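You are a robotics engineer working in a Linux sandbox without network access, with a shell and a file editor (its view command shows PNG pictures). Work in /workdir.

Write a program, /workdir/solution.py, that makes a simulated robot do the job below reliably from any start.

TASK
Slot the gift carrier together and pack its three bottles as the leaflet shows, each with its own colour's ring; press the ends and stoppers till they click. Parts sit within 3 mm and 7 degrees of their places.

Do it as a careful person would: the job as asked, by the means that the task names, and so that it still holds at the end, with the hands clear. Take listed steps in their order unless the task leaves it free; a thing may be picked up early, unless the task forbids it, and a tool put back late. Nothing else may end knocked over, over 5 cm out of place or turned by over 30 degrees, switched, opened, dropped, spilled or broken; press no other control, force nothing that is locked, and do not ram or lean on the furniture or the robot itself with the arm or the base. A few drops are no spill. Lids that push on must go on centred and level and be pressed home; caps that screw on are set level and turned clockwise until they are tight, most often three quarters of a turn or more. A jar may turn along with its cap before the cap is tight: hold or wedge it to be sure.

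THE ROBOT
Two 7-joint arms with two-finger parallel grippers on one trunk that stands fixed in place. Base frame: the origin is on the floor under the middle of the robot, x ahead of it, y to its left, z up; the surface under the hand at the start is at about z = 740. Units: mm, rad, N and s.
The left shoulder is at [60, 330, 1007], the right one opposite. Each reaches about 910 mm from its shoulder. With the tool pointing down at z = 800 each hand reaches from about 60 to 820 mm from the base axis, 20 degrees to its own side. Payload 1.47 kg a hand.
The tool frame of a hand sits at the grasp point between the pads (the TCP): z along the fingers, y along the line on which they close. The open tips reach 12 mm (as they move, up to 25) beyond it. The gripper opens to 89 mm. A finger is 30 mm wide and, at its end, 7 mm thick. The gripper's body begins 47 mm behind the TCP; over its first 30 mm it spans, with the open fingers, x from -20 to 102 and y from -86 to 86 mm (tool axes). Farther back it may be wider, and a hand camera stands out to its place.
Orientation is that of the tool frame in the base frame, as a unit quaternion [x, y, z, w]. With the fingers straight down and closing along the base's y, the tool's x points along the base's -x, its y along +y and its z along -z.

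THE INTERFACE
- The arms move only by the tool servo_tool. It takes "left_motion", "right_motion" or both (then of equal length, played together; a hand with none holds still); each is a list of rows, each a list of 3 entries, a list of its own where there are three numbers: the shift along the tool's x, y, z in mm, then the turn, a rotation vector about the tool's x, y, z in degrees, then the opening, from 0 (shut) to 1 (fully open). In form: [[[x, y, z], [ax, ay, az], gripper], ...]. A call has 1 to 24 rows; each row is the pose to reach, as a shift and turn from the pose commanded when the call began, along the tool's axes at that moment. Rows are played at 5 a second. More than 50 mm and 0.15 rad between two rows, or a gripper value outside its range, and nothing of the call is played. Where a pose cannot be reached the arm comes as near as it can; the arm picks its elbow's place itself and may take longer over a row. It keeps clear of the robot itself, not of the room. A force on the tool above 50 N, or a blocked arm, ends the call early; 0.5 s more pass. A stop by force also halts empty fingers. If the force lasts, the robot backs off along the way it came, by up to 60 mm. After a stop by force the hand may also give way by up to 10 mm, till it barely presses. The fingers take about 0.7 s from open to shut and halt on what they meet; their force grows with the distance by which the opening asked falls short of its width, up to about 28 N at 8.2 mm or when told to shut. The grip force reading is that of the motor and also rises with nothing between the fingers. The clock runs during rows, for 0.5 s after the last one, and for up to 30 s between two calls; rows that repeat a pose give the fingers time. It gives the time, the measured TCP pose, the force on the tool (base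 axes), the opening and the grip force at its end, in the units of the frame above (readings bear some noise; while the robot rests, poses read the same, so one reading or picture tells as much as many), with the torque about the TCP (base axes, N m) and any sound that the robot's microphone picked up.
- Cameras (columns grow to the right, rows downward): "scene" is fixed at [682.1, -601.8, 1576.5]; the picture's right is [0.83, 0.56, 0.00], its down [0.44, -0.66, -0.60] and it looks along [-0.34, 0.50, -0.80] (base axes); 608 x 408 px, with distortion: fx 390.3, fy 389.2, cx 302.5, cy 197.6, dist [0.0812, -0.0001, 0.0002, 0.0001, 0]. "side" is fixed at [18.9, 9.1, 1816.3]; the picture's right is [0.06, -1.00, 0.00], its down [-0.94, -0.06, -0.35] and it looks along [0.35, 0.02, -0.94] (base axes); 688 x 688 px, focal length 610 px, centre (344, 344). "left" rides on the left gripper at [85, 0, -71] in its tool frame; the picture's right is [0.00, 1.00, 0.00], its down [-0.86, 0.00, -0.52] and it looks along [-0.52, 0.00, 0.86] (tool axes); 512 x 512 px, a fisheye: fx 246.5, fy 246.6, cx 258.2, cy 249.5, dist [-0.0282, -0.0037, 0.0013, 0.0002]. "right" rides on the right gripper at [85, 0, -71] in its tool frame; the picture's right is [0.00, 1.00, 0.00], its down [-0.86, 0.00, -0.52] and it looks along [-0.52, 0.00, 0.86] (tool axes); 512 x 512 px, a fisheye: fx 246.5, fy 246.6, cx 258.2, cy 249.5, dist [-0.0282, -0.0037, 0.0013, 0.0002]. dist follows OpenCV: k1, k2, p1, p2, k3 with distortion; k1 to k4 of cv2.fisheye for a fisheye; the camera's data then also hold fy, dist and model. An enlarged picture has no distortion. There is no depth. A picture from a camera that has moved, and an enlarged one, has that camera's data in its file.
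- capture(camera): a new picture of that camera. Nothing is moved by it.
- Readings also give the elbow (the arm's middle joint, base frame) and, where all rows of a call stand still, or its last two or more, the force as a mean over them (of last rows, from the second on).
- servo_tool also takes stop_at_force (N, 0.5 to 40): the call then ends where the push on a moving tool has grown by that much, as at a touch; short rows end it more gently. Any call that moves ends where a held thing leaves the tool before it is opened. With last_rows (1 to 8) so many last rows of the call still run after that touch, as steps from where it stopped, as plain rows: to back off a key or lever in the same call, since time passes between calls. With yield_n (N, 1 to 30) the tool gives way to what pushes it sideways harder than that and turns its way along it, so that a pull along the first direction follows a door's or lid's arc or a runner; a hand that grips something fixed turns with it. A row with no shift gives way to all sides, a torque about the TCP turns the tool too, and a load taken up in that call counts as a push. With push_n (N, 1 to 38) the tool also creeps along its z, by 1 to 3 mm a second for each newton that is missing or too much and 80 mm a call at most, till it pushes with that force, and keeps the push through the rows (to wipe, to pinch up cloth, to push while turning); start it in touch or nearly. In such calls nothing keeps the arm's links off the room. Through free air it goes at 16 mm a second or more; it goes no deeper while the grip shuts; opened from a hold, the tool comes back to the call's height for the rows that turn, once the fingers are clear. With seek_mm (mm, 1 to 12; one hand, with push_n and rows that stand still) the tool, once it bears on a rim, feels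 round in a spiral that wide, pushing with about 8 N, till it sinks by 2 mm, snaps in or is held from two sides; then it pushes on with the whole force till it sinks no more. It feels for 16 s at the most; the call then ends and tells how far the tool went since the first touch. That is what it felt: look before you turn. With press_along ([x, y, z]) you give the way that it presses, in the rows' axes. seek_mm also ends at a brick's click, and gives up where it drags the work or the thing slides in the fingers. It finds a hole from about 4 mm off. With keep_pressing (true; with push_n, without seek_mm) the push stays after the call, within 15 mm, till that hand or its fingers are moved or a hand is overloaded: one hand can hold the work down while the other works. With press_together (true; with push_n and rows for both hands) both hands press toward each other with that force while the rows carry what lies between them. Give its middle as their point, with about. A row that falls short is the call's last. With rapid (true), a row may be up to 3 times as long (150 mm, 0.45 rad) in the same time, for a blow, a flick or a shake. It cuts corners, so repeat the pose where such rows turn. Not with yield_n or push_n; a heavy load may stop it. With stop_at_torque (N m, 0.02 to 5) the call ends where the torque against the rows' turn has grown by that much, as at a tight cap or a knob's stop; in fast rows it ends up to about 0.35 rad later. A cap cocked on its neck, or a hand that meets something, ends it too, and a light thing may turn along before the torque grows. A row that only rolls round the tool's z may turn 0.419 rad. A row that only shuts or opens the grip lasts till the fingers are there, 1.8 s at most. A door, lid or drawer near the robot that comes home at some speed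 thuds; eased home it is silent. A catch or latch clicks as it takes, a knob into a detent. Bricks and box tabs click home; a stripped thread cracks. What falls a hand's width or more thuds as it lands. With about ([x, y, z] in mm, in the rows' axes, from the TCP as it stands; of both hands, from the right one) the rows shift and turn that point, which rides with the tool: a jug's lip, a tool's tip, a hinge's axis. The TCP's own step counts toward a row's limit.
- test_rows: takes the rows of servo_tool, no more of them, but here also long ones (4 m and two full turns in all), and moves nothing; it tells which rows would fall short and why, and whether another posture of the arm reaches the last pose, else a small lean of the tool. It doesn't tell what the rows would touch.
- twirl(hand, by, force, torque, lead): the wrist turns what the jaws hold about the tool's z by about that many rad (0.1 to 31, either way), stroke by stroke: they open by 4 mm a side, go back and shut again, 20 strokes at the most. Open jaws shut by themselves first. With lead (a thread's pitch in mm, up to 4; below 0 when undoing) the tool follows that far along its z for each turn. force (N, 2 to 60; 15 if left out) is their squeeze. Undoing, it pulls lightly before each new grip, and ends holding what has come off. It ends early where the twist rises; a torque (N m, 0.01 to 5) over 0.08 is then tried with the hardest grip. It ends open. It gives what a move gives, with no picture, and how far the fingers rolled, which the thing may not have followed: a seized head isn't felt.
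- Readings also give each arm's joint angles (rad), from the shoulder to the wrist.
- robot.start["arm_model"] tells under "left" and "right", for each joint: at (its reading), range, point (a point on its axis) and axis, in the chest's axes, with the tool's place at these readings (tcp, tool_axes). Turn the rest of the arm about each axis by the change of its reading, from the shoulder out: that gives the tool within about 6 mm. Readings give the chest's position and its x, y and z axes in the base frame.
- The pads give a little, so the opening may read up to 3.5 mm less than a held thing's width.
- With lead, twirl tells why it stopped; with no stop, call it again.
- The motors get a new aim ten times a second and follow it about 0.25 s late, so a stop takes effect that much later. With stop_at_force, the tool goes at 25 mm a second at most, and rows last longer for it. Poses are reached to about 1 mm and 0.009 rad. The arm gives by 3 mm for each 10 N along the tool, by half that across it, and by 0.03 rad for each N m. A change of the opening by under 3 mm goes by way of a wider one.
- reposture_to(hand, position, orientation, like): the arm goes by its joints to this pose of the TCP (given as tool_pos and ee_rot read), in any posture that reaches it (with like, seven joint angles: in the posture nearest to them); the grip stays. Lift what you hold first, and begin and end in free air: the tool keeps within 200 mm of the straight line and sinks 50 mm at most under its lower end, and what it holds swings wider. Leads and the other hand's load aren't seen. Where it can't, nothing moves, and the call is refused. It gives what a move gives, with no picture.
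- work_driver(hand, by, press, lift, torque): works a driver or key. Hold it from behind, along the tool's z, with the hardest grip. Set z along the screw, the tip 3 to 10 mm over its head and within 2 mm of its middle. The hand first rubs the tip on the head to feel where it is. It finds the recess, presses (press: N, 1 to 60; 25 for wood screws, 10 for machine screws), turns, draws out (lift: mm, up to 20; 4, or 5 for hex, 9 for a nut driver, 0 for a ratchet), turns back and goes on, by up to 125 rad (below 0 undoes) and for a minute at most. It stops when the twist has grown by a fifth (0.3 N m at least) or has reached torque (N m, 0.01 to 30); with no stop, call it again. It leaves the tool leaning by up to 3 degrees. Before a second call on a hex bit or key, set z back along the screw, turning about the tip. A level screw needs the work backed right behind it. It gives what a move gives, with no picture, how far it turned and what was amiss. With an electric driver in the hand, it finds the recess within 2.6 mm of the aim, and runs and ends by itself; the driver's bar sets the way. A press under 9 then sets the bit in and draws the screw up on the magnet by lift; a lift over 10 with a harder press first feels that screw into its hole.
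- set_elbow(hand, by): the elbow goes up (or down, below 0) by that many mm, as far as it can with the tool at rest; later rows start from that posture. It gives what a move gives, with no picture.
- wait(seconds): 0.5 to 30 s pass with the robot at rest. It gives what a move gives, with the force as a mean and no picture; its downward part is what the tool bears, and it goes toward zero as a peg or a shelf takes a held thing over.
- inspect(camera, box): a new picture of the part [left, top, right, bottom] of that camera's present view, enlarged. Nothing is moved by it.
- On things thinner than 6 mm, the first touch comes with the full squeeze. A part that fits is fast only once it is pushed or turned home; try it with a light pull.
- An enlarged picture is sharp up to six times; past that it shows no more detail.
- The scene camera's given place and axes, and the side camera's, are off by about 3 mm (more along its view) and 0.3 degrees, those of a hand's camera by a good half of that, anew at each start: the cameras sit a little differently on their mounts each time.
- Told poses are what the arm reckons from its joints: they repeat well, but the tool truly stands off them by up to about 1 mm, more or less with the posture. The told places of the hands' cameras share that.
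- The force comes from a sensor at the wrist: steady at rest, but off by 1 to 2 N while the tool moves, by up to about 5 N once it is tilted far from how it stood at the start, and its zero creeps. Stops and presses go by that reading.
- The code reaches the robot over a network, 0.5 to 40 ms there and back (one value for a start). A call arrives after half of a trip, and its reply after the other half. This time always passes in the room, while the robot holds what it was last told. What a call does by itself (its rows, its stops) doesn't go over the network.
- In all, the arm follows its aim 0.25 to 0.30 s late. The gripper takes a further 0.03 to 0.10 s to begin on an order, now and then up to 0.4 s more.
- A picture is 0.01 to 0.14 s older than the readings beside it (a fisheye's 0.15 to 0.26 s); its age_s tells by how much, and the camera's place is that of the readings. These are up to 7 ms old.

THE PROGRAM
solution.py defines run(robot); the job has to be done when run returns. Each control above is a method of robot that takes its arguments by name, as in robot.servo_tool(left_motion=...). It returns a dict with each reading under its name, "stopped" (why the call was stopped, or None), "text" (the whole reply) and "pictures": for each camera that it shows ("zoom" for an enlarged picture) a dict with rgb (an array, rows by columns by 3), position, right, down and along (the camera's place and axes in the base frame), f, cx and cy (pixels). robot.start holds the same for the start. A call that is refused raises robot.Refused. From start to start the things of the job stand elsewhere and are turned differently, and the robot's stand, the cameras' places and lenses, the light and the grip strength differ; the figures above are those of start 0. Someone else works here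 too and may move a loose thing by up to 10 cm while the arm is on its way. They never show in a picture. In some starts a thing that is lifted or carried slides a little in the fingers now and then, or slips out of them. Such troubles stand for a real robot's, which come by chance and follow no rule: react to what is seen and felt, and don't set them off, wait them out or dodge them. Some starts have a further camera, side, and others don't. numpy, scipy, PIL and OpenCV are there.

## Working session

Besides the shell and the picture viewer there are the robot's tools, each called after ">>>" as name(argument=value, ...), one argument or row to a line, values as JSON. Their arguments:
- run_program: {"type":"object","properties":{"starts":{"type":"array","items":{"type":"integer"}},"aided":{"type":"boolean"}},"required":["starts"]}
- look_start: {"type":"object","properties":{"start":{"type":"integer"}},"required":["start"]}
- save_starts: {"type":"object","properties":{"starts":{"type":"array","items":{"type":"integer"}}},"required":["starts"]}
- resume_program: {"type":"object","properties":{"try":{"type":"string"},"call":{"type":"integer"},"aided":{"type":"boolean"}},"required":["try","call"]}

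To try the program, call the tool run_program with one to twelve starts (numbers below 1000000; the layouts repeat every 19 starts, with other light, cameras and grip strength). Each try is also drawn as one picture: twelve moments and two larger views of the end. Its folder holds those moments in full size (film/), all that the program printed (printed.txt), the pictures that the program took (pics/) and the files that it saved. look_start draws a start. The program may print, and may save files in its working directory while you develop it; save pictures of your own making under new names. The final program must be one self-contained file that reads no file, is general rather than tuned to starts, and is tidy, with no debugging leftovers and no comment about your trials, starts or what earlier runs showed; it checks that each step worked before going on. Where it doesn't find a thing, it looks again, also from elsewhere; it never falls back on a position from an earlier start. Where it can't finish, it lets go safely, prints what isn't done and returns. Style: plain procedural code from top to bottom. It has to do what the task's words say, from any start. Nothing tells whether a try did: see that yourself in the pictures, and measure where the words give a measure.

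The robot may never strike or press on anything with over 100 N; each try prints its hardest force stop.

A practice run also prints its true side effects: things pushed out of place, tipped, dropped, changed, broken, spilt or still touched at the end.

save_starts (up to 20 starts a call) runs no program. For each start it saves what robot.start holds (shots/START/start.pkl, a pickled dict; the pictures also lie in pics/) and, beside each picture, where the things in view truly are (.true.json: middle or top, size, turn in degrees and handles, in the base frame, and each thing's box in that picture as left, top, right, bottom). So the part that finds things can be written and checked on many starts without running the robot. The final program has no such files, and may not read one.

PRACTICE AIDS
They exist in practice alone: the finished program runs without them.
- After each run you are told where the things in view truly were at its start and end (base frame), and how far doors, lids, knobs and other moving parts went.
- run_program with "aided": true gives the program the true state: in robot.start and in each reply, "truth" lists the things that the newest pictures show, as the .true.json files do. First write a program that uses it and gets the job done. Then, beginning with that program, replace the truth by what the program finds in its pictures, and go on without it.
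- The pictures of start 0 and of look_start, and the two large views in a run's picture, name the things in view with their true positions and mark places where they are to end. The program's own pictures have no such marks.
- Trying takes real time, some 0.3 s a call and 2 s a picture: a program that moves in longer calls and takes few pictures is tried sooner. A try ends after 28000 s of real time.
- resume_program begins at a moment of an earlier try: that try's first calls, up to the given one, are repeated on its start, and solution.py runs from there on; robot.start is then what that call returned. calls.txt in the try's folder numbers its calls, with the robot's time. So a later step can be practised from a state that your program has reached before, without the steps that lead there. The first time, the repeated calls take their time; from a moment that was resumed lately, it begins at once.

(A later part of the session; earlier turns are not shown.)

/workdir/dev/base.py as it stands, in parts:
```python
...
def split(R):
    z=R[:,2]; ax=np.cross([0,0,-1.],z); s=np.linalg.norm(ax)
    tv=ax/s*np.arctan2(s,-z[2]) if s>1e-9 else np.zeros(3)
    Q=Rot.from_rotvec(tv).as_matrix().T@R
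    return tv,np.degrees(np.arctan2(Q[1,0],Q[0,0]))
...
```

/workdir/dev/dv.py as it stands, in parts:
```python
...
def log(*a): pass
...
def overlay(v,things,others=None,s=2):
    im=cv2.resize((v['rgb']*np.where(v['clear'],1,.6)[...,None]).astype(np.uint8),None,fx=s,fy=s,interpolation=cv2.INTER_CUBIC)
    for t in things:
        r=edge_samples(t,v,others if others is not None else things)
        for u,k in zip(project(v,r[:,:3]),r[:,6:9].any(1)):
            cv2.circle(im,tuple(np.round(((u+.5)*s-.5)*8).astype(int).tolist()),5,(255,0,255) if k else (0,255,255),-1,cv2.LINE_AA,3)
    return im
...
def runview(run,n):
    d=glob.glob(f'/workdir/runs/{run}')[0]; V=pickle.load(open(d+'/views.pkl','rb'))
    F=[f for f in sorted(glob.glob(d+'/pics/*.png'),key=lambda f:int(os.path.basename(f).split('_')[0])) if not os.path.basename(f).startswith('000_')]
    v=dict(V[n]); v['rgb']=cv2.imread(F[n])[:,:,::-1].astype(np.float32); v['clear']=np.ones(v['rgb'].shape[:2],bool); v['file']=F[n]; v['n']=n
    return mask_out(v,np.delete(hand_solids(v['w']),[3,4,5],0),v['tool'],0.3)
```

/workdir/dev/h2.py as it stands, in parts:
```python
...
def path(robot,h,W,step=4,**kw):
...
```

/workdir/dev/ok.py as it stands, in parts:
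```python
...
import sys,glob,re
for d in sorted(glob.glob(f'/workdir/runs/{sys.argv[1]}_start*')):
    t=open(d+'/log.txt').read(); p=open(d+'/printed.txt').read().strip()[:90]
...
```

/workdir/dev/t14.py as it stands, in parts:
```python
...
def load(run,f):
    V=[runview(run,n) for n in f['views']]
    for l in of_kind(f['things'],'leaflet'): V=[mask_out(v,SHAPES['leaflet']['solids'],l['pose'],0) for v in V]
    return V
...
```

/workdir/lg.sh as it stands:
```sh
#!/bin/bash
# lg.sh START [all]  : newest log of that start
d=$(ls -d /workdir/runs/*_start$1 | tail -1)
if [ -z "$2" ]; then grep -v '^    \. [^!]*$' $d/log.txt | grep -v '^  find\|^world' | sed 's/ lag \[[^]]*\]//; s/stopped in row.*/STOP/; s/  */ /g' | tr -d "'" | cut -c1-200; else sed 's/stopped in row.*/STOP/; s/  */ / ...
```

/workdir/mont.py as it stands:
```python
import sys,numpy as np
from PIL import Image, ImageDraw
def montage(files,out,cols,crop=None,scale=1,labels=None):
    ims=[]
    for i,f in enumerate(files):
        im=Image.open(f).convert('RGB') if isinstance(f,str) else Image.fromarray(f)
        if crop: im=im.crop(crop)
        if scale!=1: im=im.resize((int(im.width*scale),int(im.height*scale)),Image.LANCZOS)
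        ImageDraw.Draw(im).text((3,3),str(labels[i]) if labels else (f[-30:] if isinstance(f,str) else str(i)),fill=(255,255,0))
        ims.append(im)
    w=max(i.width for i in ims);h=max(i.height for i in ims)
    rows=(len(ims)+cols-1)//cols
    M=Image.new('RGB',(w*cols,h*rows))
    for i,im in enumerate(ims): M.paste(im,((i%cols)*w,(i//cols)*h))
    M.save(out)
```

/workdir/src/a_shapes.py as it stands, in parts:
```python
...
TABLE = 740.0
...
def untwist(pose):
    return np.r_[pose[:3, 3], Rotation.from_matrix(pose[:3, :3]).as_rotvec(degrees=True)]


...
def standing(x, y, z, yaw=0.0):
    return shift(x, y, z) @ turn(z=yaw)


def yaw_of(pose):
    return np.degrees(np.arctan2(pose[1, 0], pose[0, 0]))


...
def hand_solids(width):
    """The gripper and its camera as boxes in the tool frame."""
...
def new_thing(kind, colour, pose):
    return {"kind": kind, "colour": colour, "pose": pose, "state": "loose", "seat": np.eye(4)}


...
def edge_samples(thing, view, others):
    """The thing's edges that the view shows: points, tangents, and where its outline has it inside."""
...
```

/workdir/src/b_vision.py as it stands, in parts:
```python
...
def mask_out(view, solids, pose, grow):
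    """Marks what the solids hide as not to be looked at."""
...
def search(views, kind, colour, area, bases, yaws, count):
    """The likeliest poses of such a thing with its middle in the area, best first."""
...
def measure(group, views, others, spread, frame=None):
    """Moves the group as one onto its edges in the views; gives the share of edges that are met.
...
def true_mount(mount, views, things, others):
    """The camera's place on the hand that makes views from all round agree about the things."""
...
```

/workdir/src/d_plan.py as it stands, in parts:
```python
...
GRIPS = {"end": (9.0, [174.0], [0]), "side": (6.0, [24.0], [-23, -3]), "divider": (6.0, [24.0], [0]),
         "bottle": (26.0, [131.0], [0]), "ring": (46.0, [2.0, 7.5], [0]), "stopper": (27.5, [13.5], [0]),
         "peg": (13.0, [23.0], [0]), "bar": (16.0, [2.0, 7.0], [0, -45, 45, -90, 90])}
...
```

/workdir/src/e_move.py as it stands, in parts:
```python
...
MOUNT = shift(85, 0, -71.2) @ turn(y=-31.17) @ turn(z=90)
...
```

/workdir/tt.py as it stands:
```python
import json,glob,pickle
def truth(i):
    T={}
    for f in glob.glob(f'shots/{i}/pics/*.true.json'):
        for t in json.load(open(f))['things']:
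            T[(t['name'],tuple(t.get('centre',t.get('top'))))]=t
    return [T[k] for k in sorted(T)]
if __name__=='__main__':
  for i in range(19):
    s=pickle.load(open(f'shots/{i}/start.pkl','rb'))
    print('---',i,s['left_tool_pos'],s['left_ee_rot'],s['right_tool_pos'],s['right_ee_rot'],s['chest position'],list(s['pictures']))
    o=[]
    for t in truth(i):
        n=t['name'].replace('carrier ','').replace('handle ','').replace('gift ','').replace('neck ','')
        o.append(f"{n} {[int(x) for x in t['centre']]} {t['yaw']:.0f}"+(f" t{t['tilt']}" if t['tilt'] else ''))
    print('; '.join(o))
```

```bash
cd /workdir && cat > dev/cal46.py <<'EOF'
import sys; sys.path.insert(0,'/workdir/dev')
from dv import *
def told(*a): return ''
for run in sys.argv[1:]:
    d=glob.glob(f'/workdir/runs/{run}')[0]
    V=pickle.load(open(d+'/views.pkl','rb'))
    L=[l for l in open(d+'/log.txt') if 'mount right' in l][0]
    x,y,z,yaw=[float(a) for a in re.search(r'\(([^)]*)\)',L).group(1).split(',')[:4]]
    low=[n for n,v in enumerate(V[:34]) if n>=10 and abs(v['tool'][2,2]+1)<0.01 and v['w']>85]
    others=[t for t in [v for v in V if 'things' in v][0]['things'] if t['kind']!='floor']
    floor=new_thing('floor','dark',standing(x,y,740,yaw))
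    for hand in ('right','left'):
        N=[n for n in low if V[n]['hand']==hand][:6]
        views=[runview(run,n) for n in N]
        views=[mask_out(dict(v,pose=v['tool']@MOUNT,clear=np.ones(v['rgb'].shape[:2],bool)),np.delete(hand_solids(v['w']),[3,4,5],0),v['tool'],2.5) for v in views]
        seen=dict(floor,base=TABLE)
        single=[]
        for v in views:
            s=dict(floor); m=measure([s],[v],others,(4,4,0.5,0.1,0.1,1.5)); single.append(m)
        measure([seen],views,others,(4,4,0.5,0.1,0.1,1.5))
        mount=true_mount(MOUNT,views,[seen],others)
        after=[measure([dict(seen)],[dict(v,pose=v['tool']@mount)],others,[0.3]*3+[0.05]*3) for v in views]
        print(run[-3:],hand[0],N[0],'single',np.array(single),'after',np.array(after),untwist(inverse(MOUNT)@mount),flush=True)
EOF
(python3 dev/cal46.py 046_start200 046_start204 046_start195 046_start196 046_start197 046_start198 > /tmp/c1.txt 2>&1 &) ; python3 dev/cal46.py 046_start199 046_start201 046_start202 046_start203 046_start181 046_start189; sleep 5; cat /tmp/c1.txt; grep -n "def tray" -A10 src/a_shapes.py; sed -n 203,212p src/a_shapes.py
```

```text
199 r 10 single [0.96 0.92 1.01 0.99 0.76 0.89] after [0.98 0.92 1.02 0.99 0.78 0.9 ] [-0.42 -1.77  1.69  0.06 -0.03 -0.01]
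199 l 16 single [0.88 0.91 0.79 0.82 0.96 1.01] after [0.91 0.92 0.83 0.83 0.97 1.02] [-0.    1.33 -1.8  -0.1  -0.04 -0.03]
201 r 10 single [0.94 0.94 1.02 0.9  1.02 1.04] after [0.95 0.96 1.03 0.91 1.04 1.04] [-1.2  -1.18  1.82 -0.03  0.12  0.1 ]
201 l 16 single [1.04 1.04 0.96 0.94 0.98 0.89] after [1.05 1.04 0.96 0.94 0.97 0.89] [ 1.32 -0.19 -0.22  0.03  0.22  0.08]
202 r 10 single [1.04 1.   0.97 0.95 1.03 0.91] after [1.04 0.99 0.97 0.94 1.03 0.91] [-0.17 -0.88 -0.41 -0.14 -0.06 -0.01]
202 l 16 single [0.96 0.93 1.04 1.01 0.81 0.86] after [0.95 0.93 1.04 1.   0.81 0.86] [ 0.32  0.   -0.48 -0.02 -0.15 -0.08]
203 r 10 single [0.88 0.86 1.02 1.01 0.93 0.94] after [0.88 0.86 1.03 1.02 0.94 0.93] [-0.2  -1.88 -2.9   0.06  0.1   0.1 ]
203 l 16 single [1.01 0.88 0.88 0.95 1.   1.02] after [1.02 0.86 0.89 0.95 1.01 1.02] [-1.02 -0.35  1.22  0.   -0.11 -0.08]
181 r 10 single [0.96 1.02 0.93 0.71 0.87 0.9 ] after [0.98 1.02 0.91 0.77 0.88 0.91] [ 0.41  0.43  3.48 -0.09  0.   -0.04]
181 l 16 single [0.76 0.85 1.   0.93 0.96 0.99] after [0.75 0.84 0.99 0.93 0.96 0.97] [-0.34  2.05  0.31  0.09  0.03 -0.01]
189 r 10 single [0.85 0.93 1.01 1.01 1.01 0.99] after [0.84 0.96 1.03 1.03 1.03 1.  ] [ 0.21 -1.52  2.57 -0.08 -0.01 -0.02]
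189 l 16 single [1.01 0.99 0.94 0.9  0.91 0.95] after [1.03 1.01 0.94 0.94 0.93 0.95] [-2.09  0.65  3.2  -0.06 -0.04 -0.02]
200 r 10 single [0.94 0.58 0.04 0.51 0.03 0.09] after [0.96 0.59 0.03 0.04 0.01 0.02] [-7.39  3.59  3.06  0.84  0.98  0.7 ]
200 l 16 single [0.04 0.08 0.09 0.19 0.03 0.09] after [0.03 0.06 0.06 0.09 0.03 0.08] [-0.94 -0.21  2.07  0.09 -0.03 -0.  ]
204 r 10 single [0.99 1.02 0.99 1.   0.91 0.94] after [0.96 1.   0.19 0.98 0.85 0.9 ] [-1.61  3.56  0.02  0.64 -0.02  0.05]
204 l 16 single [0.95 0.84 1.04 1.01 1.03 1.03] after [0.95 0.84 1.04 1.02 1.03 1.04] [-0.87 -1.69 -2.35  0.03  0.13  0.12]
195 r 10 single [1.   1.01 0.92 0.93 1.01 1.  ] after [1.   1.01 0.92 0.93 1.02 1.  ] [ 0.9  -0.71  1.15  0.12 -0.07 -0.06]
195 l 16 single [1.02 0.98 1.03 1.02 0.89 0.95] after [1.02 0.98 1.03 1.02 0.86 0.95] [-0.95 -0.46  1.03 -0.21 -0.05  0.  ]
196 r 10 single [0.9  0.91 0.86 0.9  1.03 1.01] after [0.89 0.89 0.5  0.9  1.02 1.01] [ 0.05 -0.29 -0.26  0.23 -0.04 -0.06]
196 l 16 single [0.83 0.9  1.   1.03 0.88 0.86] after [0.93 0.9  1.03 1.03 0.91 0.84] [-0.39 -0.72 -3.99  0.18 -0.1  -0.08]
197 r 10 single [0.93 0.95 1.03 1.04 1.04 1.03] after [0.93 0.96 1.03 1.04 1.03 1.03] [-2.18 -0.06  0.97 -0.01 -0.04  0.01]
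197 l 16 single [1.03 1.02 1.04 1.04 0.96 0.99] after [1.03 1.03 1.04 1.04 0.96 1.  ] [ 0.03  0.96 -0.32 -0.16 -0.13 -0.07]
198 r 10 single [0.98 0.97 1.03 1.02 0.82 0.94] after [1.   0.99 1.04 1.02 0.84 0.94] [-1.83  0.7  -1.72  0.06 -0.02  0.05]
198 l 16 single [0.76 0.9  0.98 0.91 0.94 0.99] after [0.78 0.91 1.   0.91 0.96 1.  ] [ 2.25  0.   -2.84 -0.19  0.1   0.01]
152:def tray(fittings):
153-    walls = [box(-148, 148, -129, 129, 0, 6), box(143, 148, -129, 129, 0, 47), box(-148, -143, -129, 129, 0, 12),
154-             box(-148, 148, 124, 129, 0, 12), box(-148, 148, -129, -124, 0, 12)]
155-    return slab([oblong(0, 0, 148, 129)], 10.0, walls + fittings, 6.0)
156-
157-
158-def finger_reach(width):
159-    return np.sqrt(55.0 ** 2 - (width / 2 - 9) ** 2) - 30
160-
161-
162-def hand_solids(width):
    "peg": lathe([(0, 0, 0), (3, 1, 0), (3, 18, 1), (6.5, 18, 1), (6.5, 32.5, 1), (5, 34, 1), (0, 34, 1)],
                 [post(3, 0, 18), post(6.5, 18, 33)], 1.2),
    "parts tray": tray([post(8, 6, 24, x, -99) for x in (53, 103)]
                       + [box(-36, -6, y - 5, y + 5, 6, 26) for y in (-70, 70)]
                       + [box(x - 9, x + 9, -60, 60, 6, 18) for x in (-76, -121)]
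                       + [box(48, 109, y - 10.5, y + 10.5, 6, 33) for y in (100, 52)]
                       + [box(59, 99, y - 9, y + 9, 6, 18) for y in (4, -42)]),
    "bottle tray": tray([post(13, 6, 16, -98, y) for y in (-80, 0, 80)]),
    "leaflet": slab([oblong(148.5, 0, 148.5, 210)], 2.0, [box(0, 297, -210, 210, -1, 2)], 10.0),
    "hand": {"solids": np.vstack([hand_solids(54.0), box(-15.5, 15.5, -27, 27, -47, 25), post(48, -330, -145)])},
```

```bash
cd /workdir && cat > dev/ovt.py <<'EOF'
"""ovt.py RUN n n n ... : overlays of logged views, trays included"""
import sys; sys.path.insert(0,'/workdir/dev')
from dv import *
ims=[]
for n in sys.argv[2:]:
    v=runview(sys.argv[1],int(n)); 
    V=pickle.load(open(glob.glob(f'/workdir/runs/{sys.argv[1]}')[0]+'/views.pkl','rb'))
    A=[u for u in V[:int(n)+1] if 'things' in u][-1]['things']
    T=[t for t in A if t['kind'] in GRIPS or t['kind']=='floor' or 'tray' in t['kind']]
    o=cv2.resize(overlay(v,T,A),(640,640),interpolation=cv2.INTER_AREA); cv2.putText(o,n,(5,25),0,.8,(255,255,255),2); ims.append(o)
    for t in A:
        if 'tray' in t['kind']:
            s=dict(t); k=len(edge_samples(t,v,A))
            if k>40: print(n,t['kind'],k,round(measure([dict(t)],[v],[a for a in A if a is not t],[0.3]*3+[0.05]*3),2),round(measure([s],[v],[a for a in A if a is not t],(8,8,.5,.1,.1,2)),2),t['pose'][:3,3],s['pose'][:3,3],yaw_of(s['pose']))
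while len(ims)%3 and len(ims)>3: ims.append(ims[0]*0)
cv2.imwrite('v/a.png',np.vstack([np.hstack(ims[i:i+3]) for i in range(0,len(ims),3)])[:,:,::-1])
EOF
python3 dev/ovt.py 046_start203 133 135 136 139 140 141; sed -n '/^ *\. 88[0-9]/,+0p' runs/046_start203/log.txt | cut -c1-220; grep -n "^ *\. \(87[0-9]\|89[0-9]\)" runs/046_start203/log.txt | cut -c1-200; sed -n 500,530p runs/046_start203/calls.txt | cut -c1-200
```

```text
133 parts tray 84 0.24 0.75 [446.74 295.41 739.92] [463.44 290.63 739.88] -1.5019375071662533
135 parts tray 103 0.3 0.79 [446.74 295.41 739.92] [451.88 290.62 739.9 ] -1.1251275407167183
136 parts tray 67 0.36 0.53 [446.74 295.41 739.92] [436.21 288.94 739.94] 1.6772781349106944
139 parts tray 143 0.07 0.52 [446.74 295.41 739.92] [460.53 303.42 740.02] 0.6852061216171473
140 parts tray 111 0.08 0.8 [446.74 295.41 739.92] [467.68 307.19 740.87] 0.19444496432394082
141 parts tray 111 0.11 0.61 [446.74 295.41 739.92] [455.84 307.45 739.9 ] 0.2972786584751806
    . 880 l n14 [388.2 441.  858.5] lag [-0.1  0.   0.4  0.2 -0.  -0.1] F [0.6 0.4 0.3] w 0.0 g 18.3
    . 884 l n12 [618.8 438.5 939.6] lag [-0.2 -0.1  0.5 -0.3 -0.  -0.1] F [0.6 0.5 0.1] w 32.1 g 0.0
    . 886 l n8 [621.6 434.4 803.2] lag [  3.5   3.6 -10.4  -0.9   0.5   0.3] F [-3.  -4.9 17.7] w 34.3 g 4.4
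    . 887 l n5 force=7 [621.4 431.6 800.2] lag [  3.6   5.7 -28.5  -1.    0.6   0.3] F [0.7 0.9 0.6] w 34.0 g 0.6 ! stopped in row 3 (left hand): the force on the tool changed by as much as was asked; the commanded pose 
    . 888 l n4 [622.  431.4 801.5] lag [ 0.6  0.2 -1.3  0.  -0.   0.1] F [1.3 1.7 2.3] w 33.5 g 0.0
    . 889 l n2 [621.9 432.5 801.7] lag [ 4.   4.8 -6.6 -0.3  0.6  0.3] F [ 3.  -4.   9.7] w 34.8 g 3.0
578:    . 871 l n13 force=5 [305.4 442.1 768.9] lag [-0.9 -0.1 -0.   0.2 -0.1 -0.1] F [0.6 0.4 0.4] w 0.0 g 18.4
579:    . 876 l n23 force=7 [393.2 440.9 769. ] lag [-0.1  0.  -0.1  0.2 -0.  -0.1] F [0.5 0.5 0.3] w 0.0 g 18.8
590:    . 894 l n21 [ 383.6  143.2 1104.4] lag [-0.6 -0.6  0.6 -0.1 -0.1 -0. ] F [ 0.   1.  -0.3] w 88.8 g 0.0
591:    . 897 l n11 [ 340.4  410.9 1129.5] lag [ 0.4 -0.9  0.5 -0.1  0.   0. ] F [0.5 0.5 0.3] w 88.8 g 0.0
500 949.1 s inspect
501 951.1 s servo_tool
502 951.1 s inspect
503 962.2 s servo_tool
504 962.2 s inspect
505 964.5 s servo_tool
506 964.5 s inspect
507 966.1 s servo_tool
508 972.3 s servo_tool
509 973.6 s servo_tool
510 974.5 s servo_tool
511 979.2 s servo_tool
512 979.2 s inspect
513 981.8 s servo_tool
514 983.0 s set_elbow
515 986.6 s servo_tool
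516 986.6 s inspect
517 992.6 s servo_tool
518 995.1 s servo_tool
519 995.1 s inspect
520 997.1 s servo_tool
521 997.2 s inspect
522 1007.7 s servo_tool
523 1007.7 s inspect
524 1010.0 s servo_tool
525 1010.1 s inspect
526 1011.9 s servo_tool
527 1013.2 s servo_tool
528 1014.1 s servo_tool
529 1018.8 s servo_tool
530 1018.8 s inspect
```

View /workdir/v/a.png

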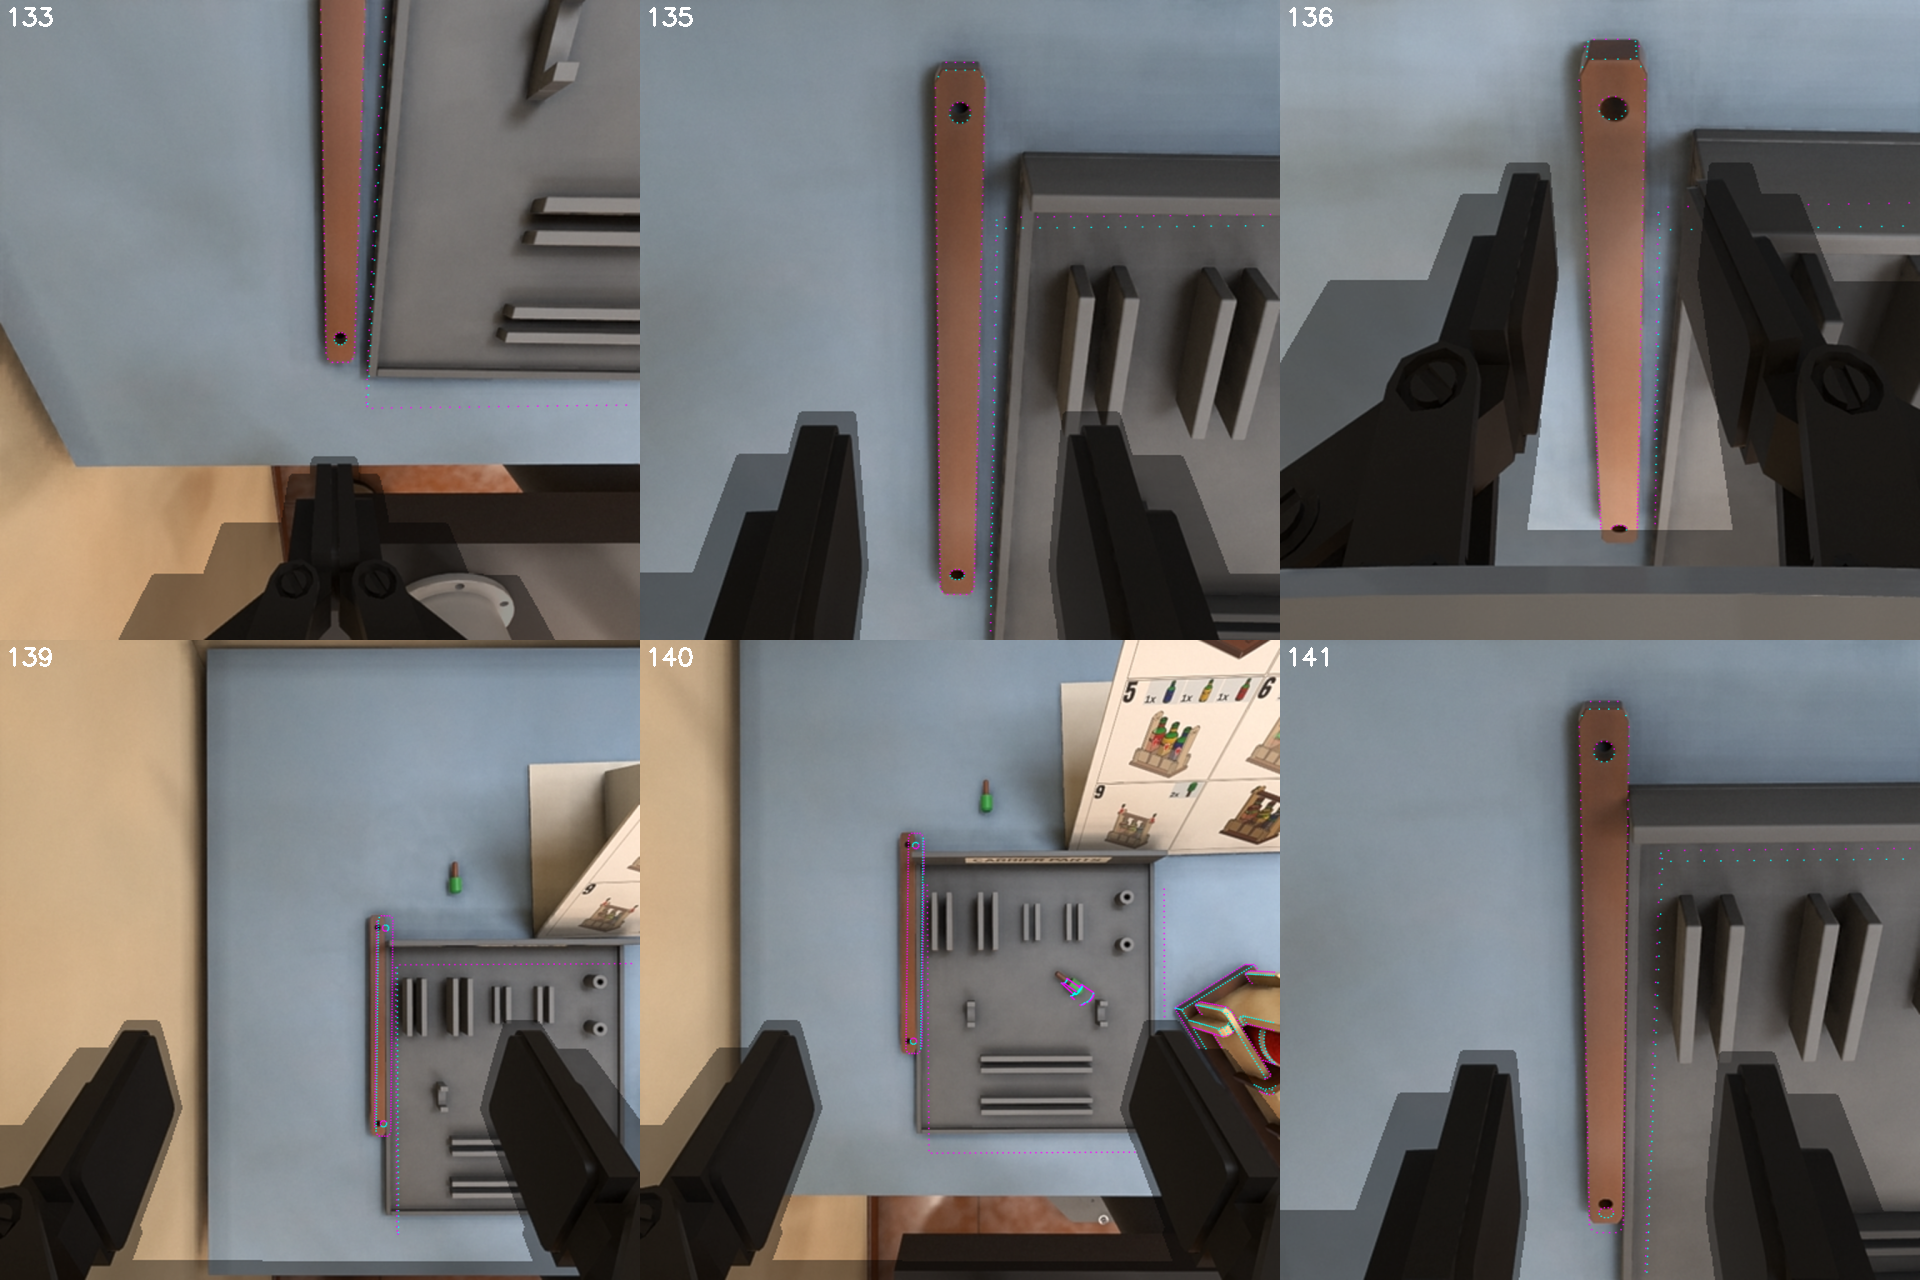

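```bash
cd /workdir && ./lg.sh 203 | sed -n '12,205p' | grep -v "^ see\|^ held\|^ feel\|^ home\|^ CHECK" | cut -c1-210; python3 - <<'EOF'
import sys; sys.path.insert(0,'/workdir/dev')
from dv import *
run='046_start203'
V=pickle.load(open(glob.glob(f'/workdir/runs/{run}')[0]+'/views.pkl','rb'))
A=None
for n in range(22,134):
    if 'things' in V[n]: A=V[n]['things']
    if V[n]['hand']!='left' or A is None: continue
    v=runview(run,n)
    for t in A:
        if t['kind']=='parts tray':
            s=dict(t); k=len(edge_samples(t,v,A))
            if k>60: print(n,v['file'][-12:-9],k,round(measure([dict(t)],[v],[a for a in A if a is not t],[0.3]*3+[0.05]*3),2),round(measure([s],[v],[a for a in A if a is not t],(8,8,.5,.1,.1,2)),2),s['pose'][:3,3],round(yaw_of(s['pose']),1))
EOF
```

```text
 SLID -0.3
 . 191 l n5 force=16.0 [464.9 103.4 944.1] F [-1.6 0.4 0.7] w 9.2 g 23.0 ! heard: snap STOP
STEP light end [-94.5 0. ] left tilt 0 at [ 0. 0. 174.] turn 0 open 25.0 drop 0.0 cost 4.0 663
 . 217 l n19 force=4 [318.1 11.3 955.7] F [-0.2 0.6 0.7] w 8.9 g 23.4 ! STOP
 SLID 0.9
 . 223 l n6 force=4.0 [304.3 3.1 953.8] F [0. 0.7 0.5] w 8.9 g 23.3 ! STOP
 . 228 l n6 force=4.0 [305. 3.9 953.7] F [-0.2 0.6 0.8] w 8.9 g 22.8 ! STOP
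 . 232 l n5 force=4.0 [304.9 3.5 953.9] F [-0.2 0.2 0.7] w 8.9 g 22.6 ! STOP
 . 237 l n6 force=4.0 [305. 4.1 953.8] F [0. 0.3 0.6] w 8.9 g 23.0 ! STOP
 . 240 l n5 force=4.0 [303.7 2.7 954. ] F [0. 0.6 0.7] w 8.9 g 22.8 ! STOP
 . 243 l n7 force=4 [316.4 10.5 955.7] F [0.1 0.3 0.6] w 8.9 g 23.7 ! STOP
 SLID 1.2
 . 251 l n5 force=16.0 [306. 1.8 944.6] F [-1.3 0.5 0.5] w 8.9 g 22.8 ! heard: snap STOP
STEP light side [ 0. 31.] left tilt 0 at [-23. 0. 24.] turn 180 open 22.0 drop 0.0 cost 6.8 749
 elbow left 33 [-92.1, 376.0, 1259.0]
 elbow right 16 [-22.9, -352.0, 1291.8]
 CARRIER [0.69 0.69 0.45 0.4 0.07 0.1 0.12] (383.7,53.8,740.1,32.6)
FOUND peg [(487.5,280.3,756.0,L92.4)err [ 0.4 0.2 -1.7] tilt 92] truth [([624.0, 364.0, 757.0], -21.0, 0), ([476.0, 268.0, 757.0], -48.0, 92)]
FOUND side [(342.1,302.9,749.9,89.2)err [-0.9 0.9 -2.1] tilt 3, (390.6,301.4,749.2,89.1)err [ 1.6 -0.6 -2.8] tilt 5] truth [([343.0, 302.0, 777.0], -92.0, 3), ([389.0, 302.0, 777.0], -92.0, 5)]
SNAG bar (448.2,442.8,741.0,-1.4,L0.9)
SNAG peg (487.5,280.3,756.0,L92.4)
STEP light side [ 0. 31.] left tilt 0 at [-23. 0. 24.] turn 180 open 22.0 drop 0.0 cost 6.7 804
 elbow left 23 [-16.9, 389.8, 1288.0]
LIFTED side err [ 0.1 -0.6 -2.6] tilt 3 22.2
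 . 332 l n13 force=11.0 [349.1 67.9 808.7] F [-0.2 0.6 1.2] w 5.9 g 22.6 ! STOP
STEP light side [ 0. -31.] left tilt 0 at [-23. 0. 24.] turn 180 open 22.0 drop 0.0 cost 6.1 868
 . 364 l n13 force=11.0 [420.7 39.6 808.8] F [-0.1 0.4 0.3] w 5.9 g 22.4 ! STOP
STEP dark divider [31.25 0. ] left tilt 0 at [ 0. 0. 24.] turn 0 open 22.0 drop 0.0 cost 4.8 917
LIFTED divider err [-1.1 0.4 -3.6] 22.4
STEP dark divider [-31.25 0. ] left tilt 0 at [ 0. 0. 24.] turn 0 open 22.0 drop 0.0 cost 4.9 966
 elbow left 24 [-68.0, 354.2, 1274.9]
 CARRIER [0.67 0.67 0.24 0.27 0.13 0.13 0.11] (384.9,53.7,741.1,32.5)
FOUND peg [(487.3,275.9,753.0,L91.0)err [-2. 1.3 0.7] tilt 90] truth [([689.0, 361.0, 746.0], -89.0, 90), ([480.0, 261.0, 752.0], -35.0, 90)]
FOUND divider [(535.5,293.3,746.0,-1.0)err [-1.5 -1.7 0. ] tilt 5] truth [([537.0, 295.0, 772.0], -91.0, 5), ([412.0, 70.0, 800.0], -147.0, 0)]
SNAG bar (447.2,441.9,737.8,-0.7,L0.9)
SNAG peg (486.8,276.9,748.1,L92.4)
SNAG peg (487.3,275.9,753.0,L91.0)
STEP dark divider [-31.25 0. ] left tilt 0 at [ 0. 0. 24.] turn 0 open 22.0 drop 0.0 cost 4.7 1016
 . 469 l n11 force=10.0 [359.2 35.8 822.7] F [0.1 0.8 1.1] w 5.9 g 22.1 ! STOP
STEP red bottle [62.4 0. ] right tilt 14 at [ 0. 0. 131.] turn 75 open 42.0 drop 0.0 cost 7.1 1075
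STEP blue bottle [-62.4 0. ] right tilt -14 at [ 0. 0. 131.] turn 300 open 42.0 drop 0.0 cost 8.0 1128
 . 539 r n18 force=8.0 [338.7 24.2 909.5] F [0.3 0.4 0.9] w 25.1 g 23.0 ! STOP
STEP yellow bottle [0. 0.] right tilt 0 at [ 0. 0. 131.] turn 345 open 42.0 drop 0.0 cost 4.3 1175
STEP red ring [62.4 0. ] right tilt 14 at [7. 0. 5.] turn 0 open 62.0 drop 5.0 cost 7.6 1217
 . 592 r n22 [ 661.3 -301.5 939.5] F [ 0.9 -0.8 1.2] w 0.0 g 11.8 ! heard: thud STOP
 elbow left 19 [-86.1, 385.1, 1260.0]
 CARRIER [0.63 0.63 0.33 0.25 0.37 0.14 0.13] (384.9,53.8,740.1,32.6)
FOUND ring [(668.8,-360.5,740.0)err [-0.2 -0.5 0. ]] truth [([669.0, -360.0, 746.0], 38.0, 0), ([572.0, -19.0, 746.0], 54.0, 0), ([475.0, -306.0, 752.0], -172.0, 0)]
 elbow right 30 [-25.9, -347.9, 1290.9]
 CARRIER [0.6 0.6 0.32 0.35 0.14 0.13 0.14] (384.8,53.8,740.1,32.5)
SNAG bar (447.2,441.9,737.8,-0.7,L0.9)
SNAG peg (486.8,276.9,748.1,L92.4)
SNAG peg (487.3,275.9,753.0,L91.0)
STEP red ring [62.4 0. ] right tilt 14 at [7. 0. 5.] turn 0 open 62.0 drop 5.0 cost 8.4 1283
STEP yellow ring [0. 0.] left tilt 0 at [0. 0. 2.] turn 210 open 62.0 drop 12.0 cost 5.7 1330
STEP blue ring [-62.4 0. ] right tilt 0 at [0. 0. 2.] turn 0 open 62.0 drop 5.0 cost 8.6 1381
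 elbow left 46 [-69.2, 357.9, 1274.0]
 CARRIER [0.6 0.6 0.16 0.15 0.34 0.08 0.13] (384.6,53.6,740.1,32.6)
FOUND ring [(530.2,-326.0,746.8)err [0.2 0. 0.8]] truth [([438.0, 85.0, 870.0], 77.0, 3), ([385.0, 52.0, 870.0], -158.0, 4), ([530.0, -326.0, 752.0], -170.0, 0)]
SNAG bar (447.2,441.9,737.8,-0.7,L0.9)
SNAG peg (486.8,276.9,748.1,L92.4)
SNAG peg (487.3,275.9,753.0,L91.0)
STEP blue ring [-62.4 0. ] right tilt 0 at [0. 0. 2.] turn 0 open 62.0 drop 5.0 cost 8.6 1425
22 072 154 0.75 0.93 [447.35 297.75 738.8 ] 0.1
26 088 92 0.93 1.0 [442.07 295.12 739.85] 0.1
27 099 136 0.83 0.97 [447.42 296.84 739.91] 0.1
31 115 66 0.19 0.96 [462.21 301.59 739.9 ] -1.1
32 143 65 0.18 0.97 [462.92 302.34 739.9 ] -1.2
34 155 170 0.13 0.74 [443.4  304.92 740.39] -1.5
36 163 114 0.18 0.97 [455.93 299.9  739.58] -1.4
37 165 127 0.14 0.63 [461.99 301.09 739.75] -0.8
42 182 63 0.04 1.0 [460.46 301.61 739.88] -1.5
43 189 77 0.07 0.98 [460.16 300.98 739.89] -1.6
47 200 61 0.04 0.98 [464.28 301.86 739.9 ] -1.4
50 214 107 0.15 0.94 [459.   306.   739.91] -1.6
56 236 150 0.23 0.97 [461.13 291.47 738.73] -1.0
57 238 172 0.31 0.88 [459.38 291.73 738.56] -0.9
59 246 153 0.15 0.75 [462.54 296.82 738.98] -0.9
60 248 116 0.26 0.91 [465.82 291.38 738.52] -1.1
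61 251 151 0.24 0.94 [460.07 291.96 738.53] -0.9
88 349 172 0.21 0.9 [467.36 289.21 738.92] -1.2
92 360 172 0.27 0.84 [467.55 288.84 738.72] -1.3
103 399 64 0.27 1.01 [463.01 290.44 739.87] -1.3
108 418 173 0.29 0.9 [467.09 288.41 738.37] -1.3
133 510 84 0.24 0.75 [463.44 290.63 739.88] -1.5
```

```bash
cd /workdir && grep -n "STEP" runs/046_start203/log.txt | head -8 | cut -c1-100; awk 'NR>=78 && NR<=104' runs/046_start203/log.txt | sed 's/  */ /g' | cut -c1-190; echo ...;  awk '/STEP dark divider \[31.25/{f=1} f{print; n++} n>16{exit}' runs/046_start203/log.txt | sed 's/  */ /g' | cut -c1-190; python3 dev/ovt.py 046_start203 26 27 28 29 31 32 >/dev/null; cp v/a.png v/b.png; python3 dev/ovt.py 046_start203 49 50 51 52 53 56 > /dev/null
```

```text
58:STEP light end [94.5  0. ] left tilt 0 at [  0.   0. 174.] turn 0 open 17.0 drop 0.0 cost 7.4 604
87:STEP light end [-94.5   0. ] left tilt 0 at [  0.   0. 174.] turn 0 open 25.0 drop 0.0 cost 4.0 6
146:STEP light side [ 0. 31.] left tilt 0 at [-23.   0.  24.] turn 180 open 22.0 drop 0.0 cost 6.8 7
169:STEP light side [ 0. 31.] left tilt 0 at [-23.   0.  24.] turn 180 open 22.0 drop 0.0 cost 6.7 8
197:STEP light side [  0. -31.] left tilt 0 at [-23.   0.  24.] turn 180 open 22.0 drop 0.0 cost 6.1
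222:STEP dark divider [31.25  0.  ] left tilt 0 at [ 0.  0. 24.] turn 0 open 22.0 drop 0.0 cost 4.8 
249:STEP dark divider [-31.25   0.  ] left tilt 0 at [ 0.  0. 24.] turn 0 open 22.0 drop 0.0 cost 4.
270:STEP dark divider [-31.25   0.  ] left tilt 0 at [ 0.  0. 24.] turn 0 open 22.0 drop 0.0 cost 4.
 . 186 l n2 [464.5 105. 957.2] lag [-0.6 -0.1 0.2 -0.1 -0.1 0.2] F [-0.2 0.7 -0.3] w 8.9 g 22.7
 . 187 l n2 [465.5 104.2 956.8] lag [ 0.1 -0.7 0.5 -0.1 -0.1 0.1] F [-0.2 0.5 -0.3] w 8.9 g 23.2
 . 188 l n2 [463.9 103.9 957.9] lag [-0.1 0.4 -0.7 -0.1 -0. 0.1] F [-0.3 0.6 -0.1] w 8.9 g 22.7
 . 190 l n6 force=4.0 [463.9 104. 949.6] lag [-0.1 0.2 -0.2 -0. -0. 0.1] F [-0.1 0.3 -0.2] w 8.9 g 22.8
 feel [0. 0.] [-0.22 -0.82 4.74]
 . 191 l n5 force=16.0 [464.9 103.4 944.1] lag [ 0.9 -0.3 -8.8 0.1 0.2 0.2] F [-1.6 0.4 0.7] w 9.2 g 23.0 ! heard: snap stopped in row 5 (left hand): the force on the tool changed by as much
 home? 0.8 True
 . 193 l n4 [464.9 103.4 944.1] lag [-0. 0. 0. -0. -0. 0.] F [-0.4 0.5 0.3] w 15.7 g 0.2
 . 195 l n6 [453.6 95.8 998.3] lag [ 0.3 -0.4 -0.2 0. 0. -0. ] F [-0.5 0.3 0.4] w 15.7 g 0.2
STEP light end [-94.5 0. ] left tilt 0 at [ 0. 0. 174.] turn 0 open 25.0 drop 0.0 cost 4.0 663
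 . 198 l n12 [ 523.6 396.5 1000.3] lag [-0.1 -1.2 0.1 0.1 0.2 0.1] F [-0.4 0.4 0.5] w 24.8 g 0.1
 see v27 end 1 met 0.95 share 0.95 (525.5,396.9,745.3,-1.1,L0.4) [ 1.2 0.4 -0.2 0.1 0. -1.5] err [ 0.3 1.3 -0.7]
 . 199 l n3 [ 525.1 394.9 1000.5] lag [ 0.1 0.6 -0.3 -0. 0.2 -0.4] F [-0.4 0.6 0.3] w 24.8 g 0.0
 see v28 end 1 met 0.97 share 0.96 (525.3,397.1,745.1,-1.2,L0.4) [-0.3 0.1 -0.2 0. 0. -0.1] err [ 0.1 1.4 -0.9]
 . 202 l n9 force=7 [524.3 396.1 944.4] lag [-0.6 -0.2 -0. 0.2 -0.2 0.1] F [-0.3 0.5 0.6] w 24.8 g 0.0
 . 204 l n4 [525.1 395.5 944.4] lag [ 0.2 0.4 -0. 0.1 -0.2 -0.1] F [0.1 0.3 0.8] w 9.2 g 22.8
 . 206 l n7 force=20 [525.6 395.7 972.6] lag [ 0.7 -0.1 -0.2 0.2 -0. 0. ] F [ 0.1 0.6 -4.9] w 9.2 g 22.7
 . 211 l n22 [ 316.5 10.2 1114.4] lag [-0.1 0. -0.4 -0. 0.1 -0.1] F [-0.1 0.7 -0.2] w 8.9 g 22.9
 see v30 floor 2 met 0.83 share 0.94 (384.8,55.3,739.9,32.5) [ 1.4 1. 0.1 0.1 0. -0.2] err [ 0.8 1.3 -0.1]
 . 212 l n6 [316.8 12.4 993.3] lag [-0.8 0.1 0.5 -0.1 -0. 0.2] F [-0.1 0.3 -0.1] w 8.9 g 23.1
 . 213 l n2 force=5 [317.6 11.2 993.6] lag [-0.1 0.5 0.1 -0.1 0.1 0.2] F [-0.1 0.4 -0.2] w 8.9 g 23.1
 . 217 l n19 force=4 [318.1 11.3 955.7] lag [ 0.7 -0.4 -15.9 -0.1 -0. 0.2] F [-0.2 0.6 0.7] w 8.9 g 23.4 ! stopped in row 15 (left hand): the force on the tool changed by as much as was aske
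 SLID 0.9
 . 218 l n2 [317.7 11.6 962.5] lag [-0.5 0.2 0.2 0. 0. 0. ] F [ 0. 0.1 -0.2] w 8.9 g 23.1
 . 219 l n5 force=6 [305.4 4.6 961.7] lag [-0.4 -0.1 0.1 0. 0. -0.3] F [-0.1 0.4 -0.2] w 8.9 g 22.9
 see v31 floor 2 met 0.92 share 0.92 (384.7,54.1,739.6,32.5) [-0.8 -0.9 -0.4 0. -0. 0. ] err [ 0.7 0.1 -0.4]
 held v31 end [0.95 0.95] [ 0.2 0. 0. 0.2 0.1 -0. ] err [-2.4 2.7 -0.2] tilt 3
...
STEP dark divider [31.25 0. ] left tilt 0 at [ 0. 0. 24.] turn 0 open 22.0 drop 0.0 cost 4.8 917
 . 374 l n24 [523.5 251.7 939.2] lag [-0.1 -0.2 0.9 -0.3 -0.2 -0.1] F [-0.1 0.4 0. ] w 21.9 g 0.0
 . 375 l n2 [523.6 251.4 939.4] lag [ 0.1 0.1 0.7 -0.2 -0.1 -0. ] F [0. 0.6 0.2] w 21.9 g 0.1
 see v50 divider 1 met 0.92 share 0.83 (526.9,251.3,746.5,-1.5) [ 3.4 -0.3 -0.3 -0. 0. -0.3] err [-2.1 -2.7 -3.5] tilt 6
 . 377 l n7 [527.6 251.4 839.4] lag [ 0.7 -0.2 -0.2 0.2 0. 0.2] F [0.2 0.5 0.1] w 21.9 g 0.0
 see v51 divider 1 met 0.83 share 0.82 (527.5,251.3,746.1,-1.5) [ 0.6 -0.1 -0.4 0. 0. -0. ] err [-1.5 -2.8 -3.9] tilt 6
 . 380 l n7 force=7 [527.4 251. 794.5] lag [-0.1 0.2 0.3 0.1 -0.1 0.2] F [0.3 0.6 0.2] w 21.9 g 0.1
 . 382 l n4 [527.4 251. 794.5] lag [-0.1 0.2 0.3 0.1 -0.1 0.2] F [0.2 0.8 0.3] w 5.9 g 21.8
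 . 384 l n7 force=20 [527.8 251.3 822.8] lag [ 0.3 -0.2 -0.1 0.1 -0.1 0.1] F [ 0.3 0.8 -0.1] w 5.9 g 22.4
LIFTED divider err [-1.1 0.4 -3.6] 22.4
 . 388 l n18 [384.9 53.4 963.7] lag [ 0.5 0.1 -0.2 -0.2 0. -0.3] F [0.1 0.8 0.2] w 5.9 g 21.8
 see v53 floor 5 met 0.88 share 1.00 (385.1,53.8,740.2,32.6) [ 0.5 -0.1 0. 0.1 -0. 0.1] err [ 1.1 -0.3 0.2]
 . 390 l n5 [386.1 54.1 884.6] lag [ 0.2 -0.9 -0.5 -0.2 0.1 -0.2] F [0. 0.5 0. ] w 5.9 g 21.7
 . 392 l n9 force=6 [411.6 70.5 869.4] lag [ 0.1 -0.2 -0.3 -0.2 0.1 -0.2] F [0.2 0.8 0.1] w 5.9 g 21.9
 see v54 floor 5 met 0.90 share 1.00 (384.7,53.8,740.2,32.6) [-0.3 0.2 0.1 0.1 -0. -0. ] err [ 0.8 -0.3 0.2]
 held v54 divider [1.07 1.01 1.02 0.78 1.02] [-0.2 -0.1 -0.2 0. 0.1 -0. ] err [-0.4 1.6 -3.8]
 . 393 l n2 [411.4 70.6 865.1] lag [-0.2 -0.3 -0.1 -0.1 0.2 -0.2] F [0.3 0.8 0. ] w 5.9 g 21.9
```

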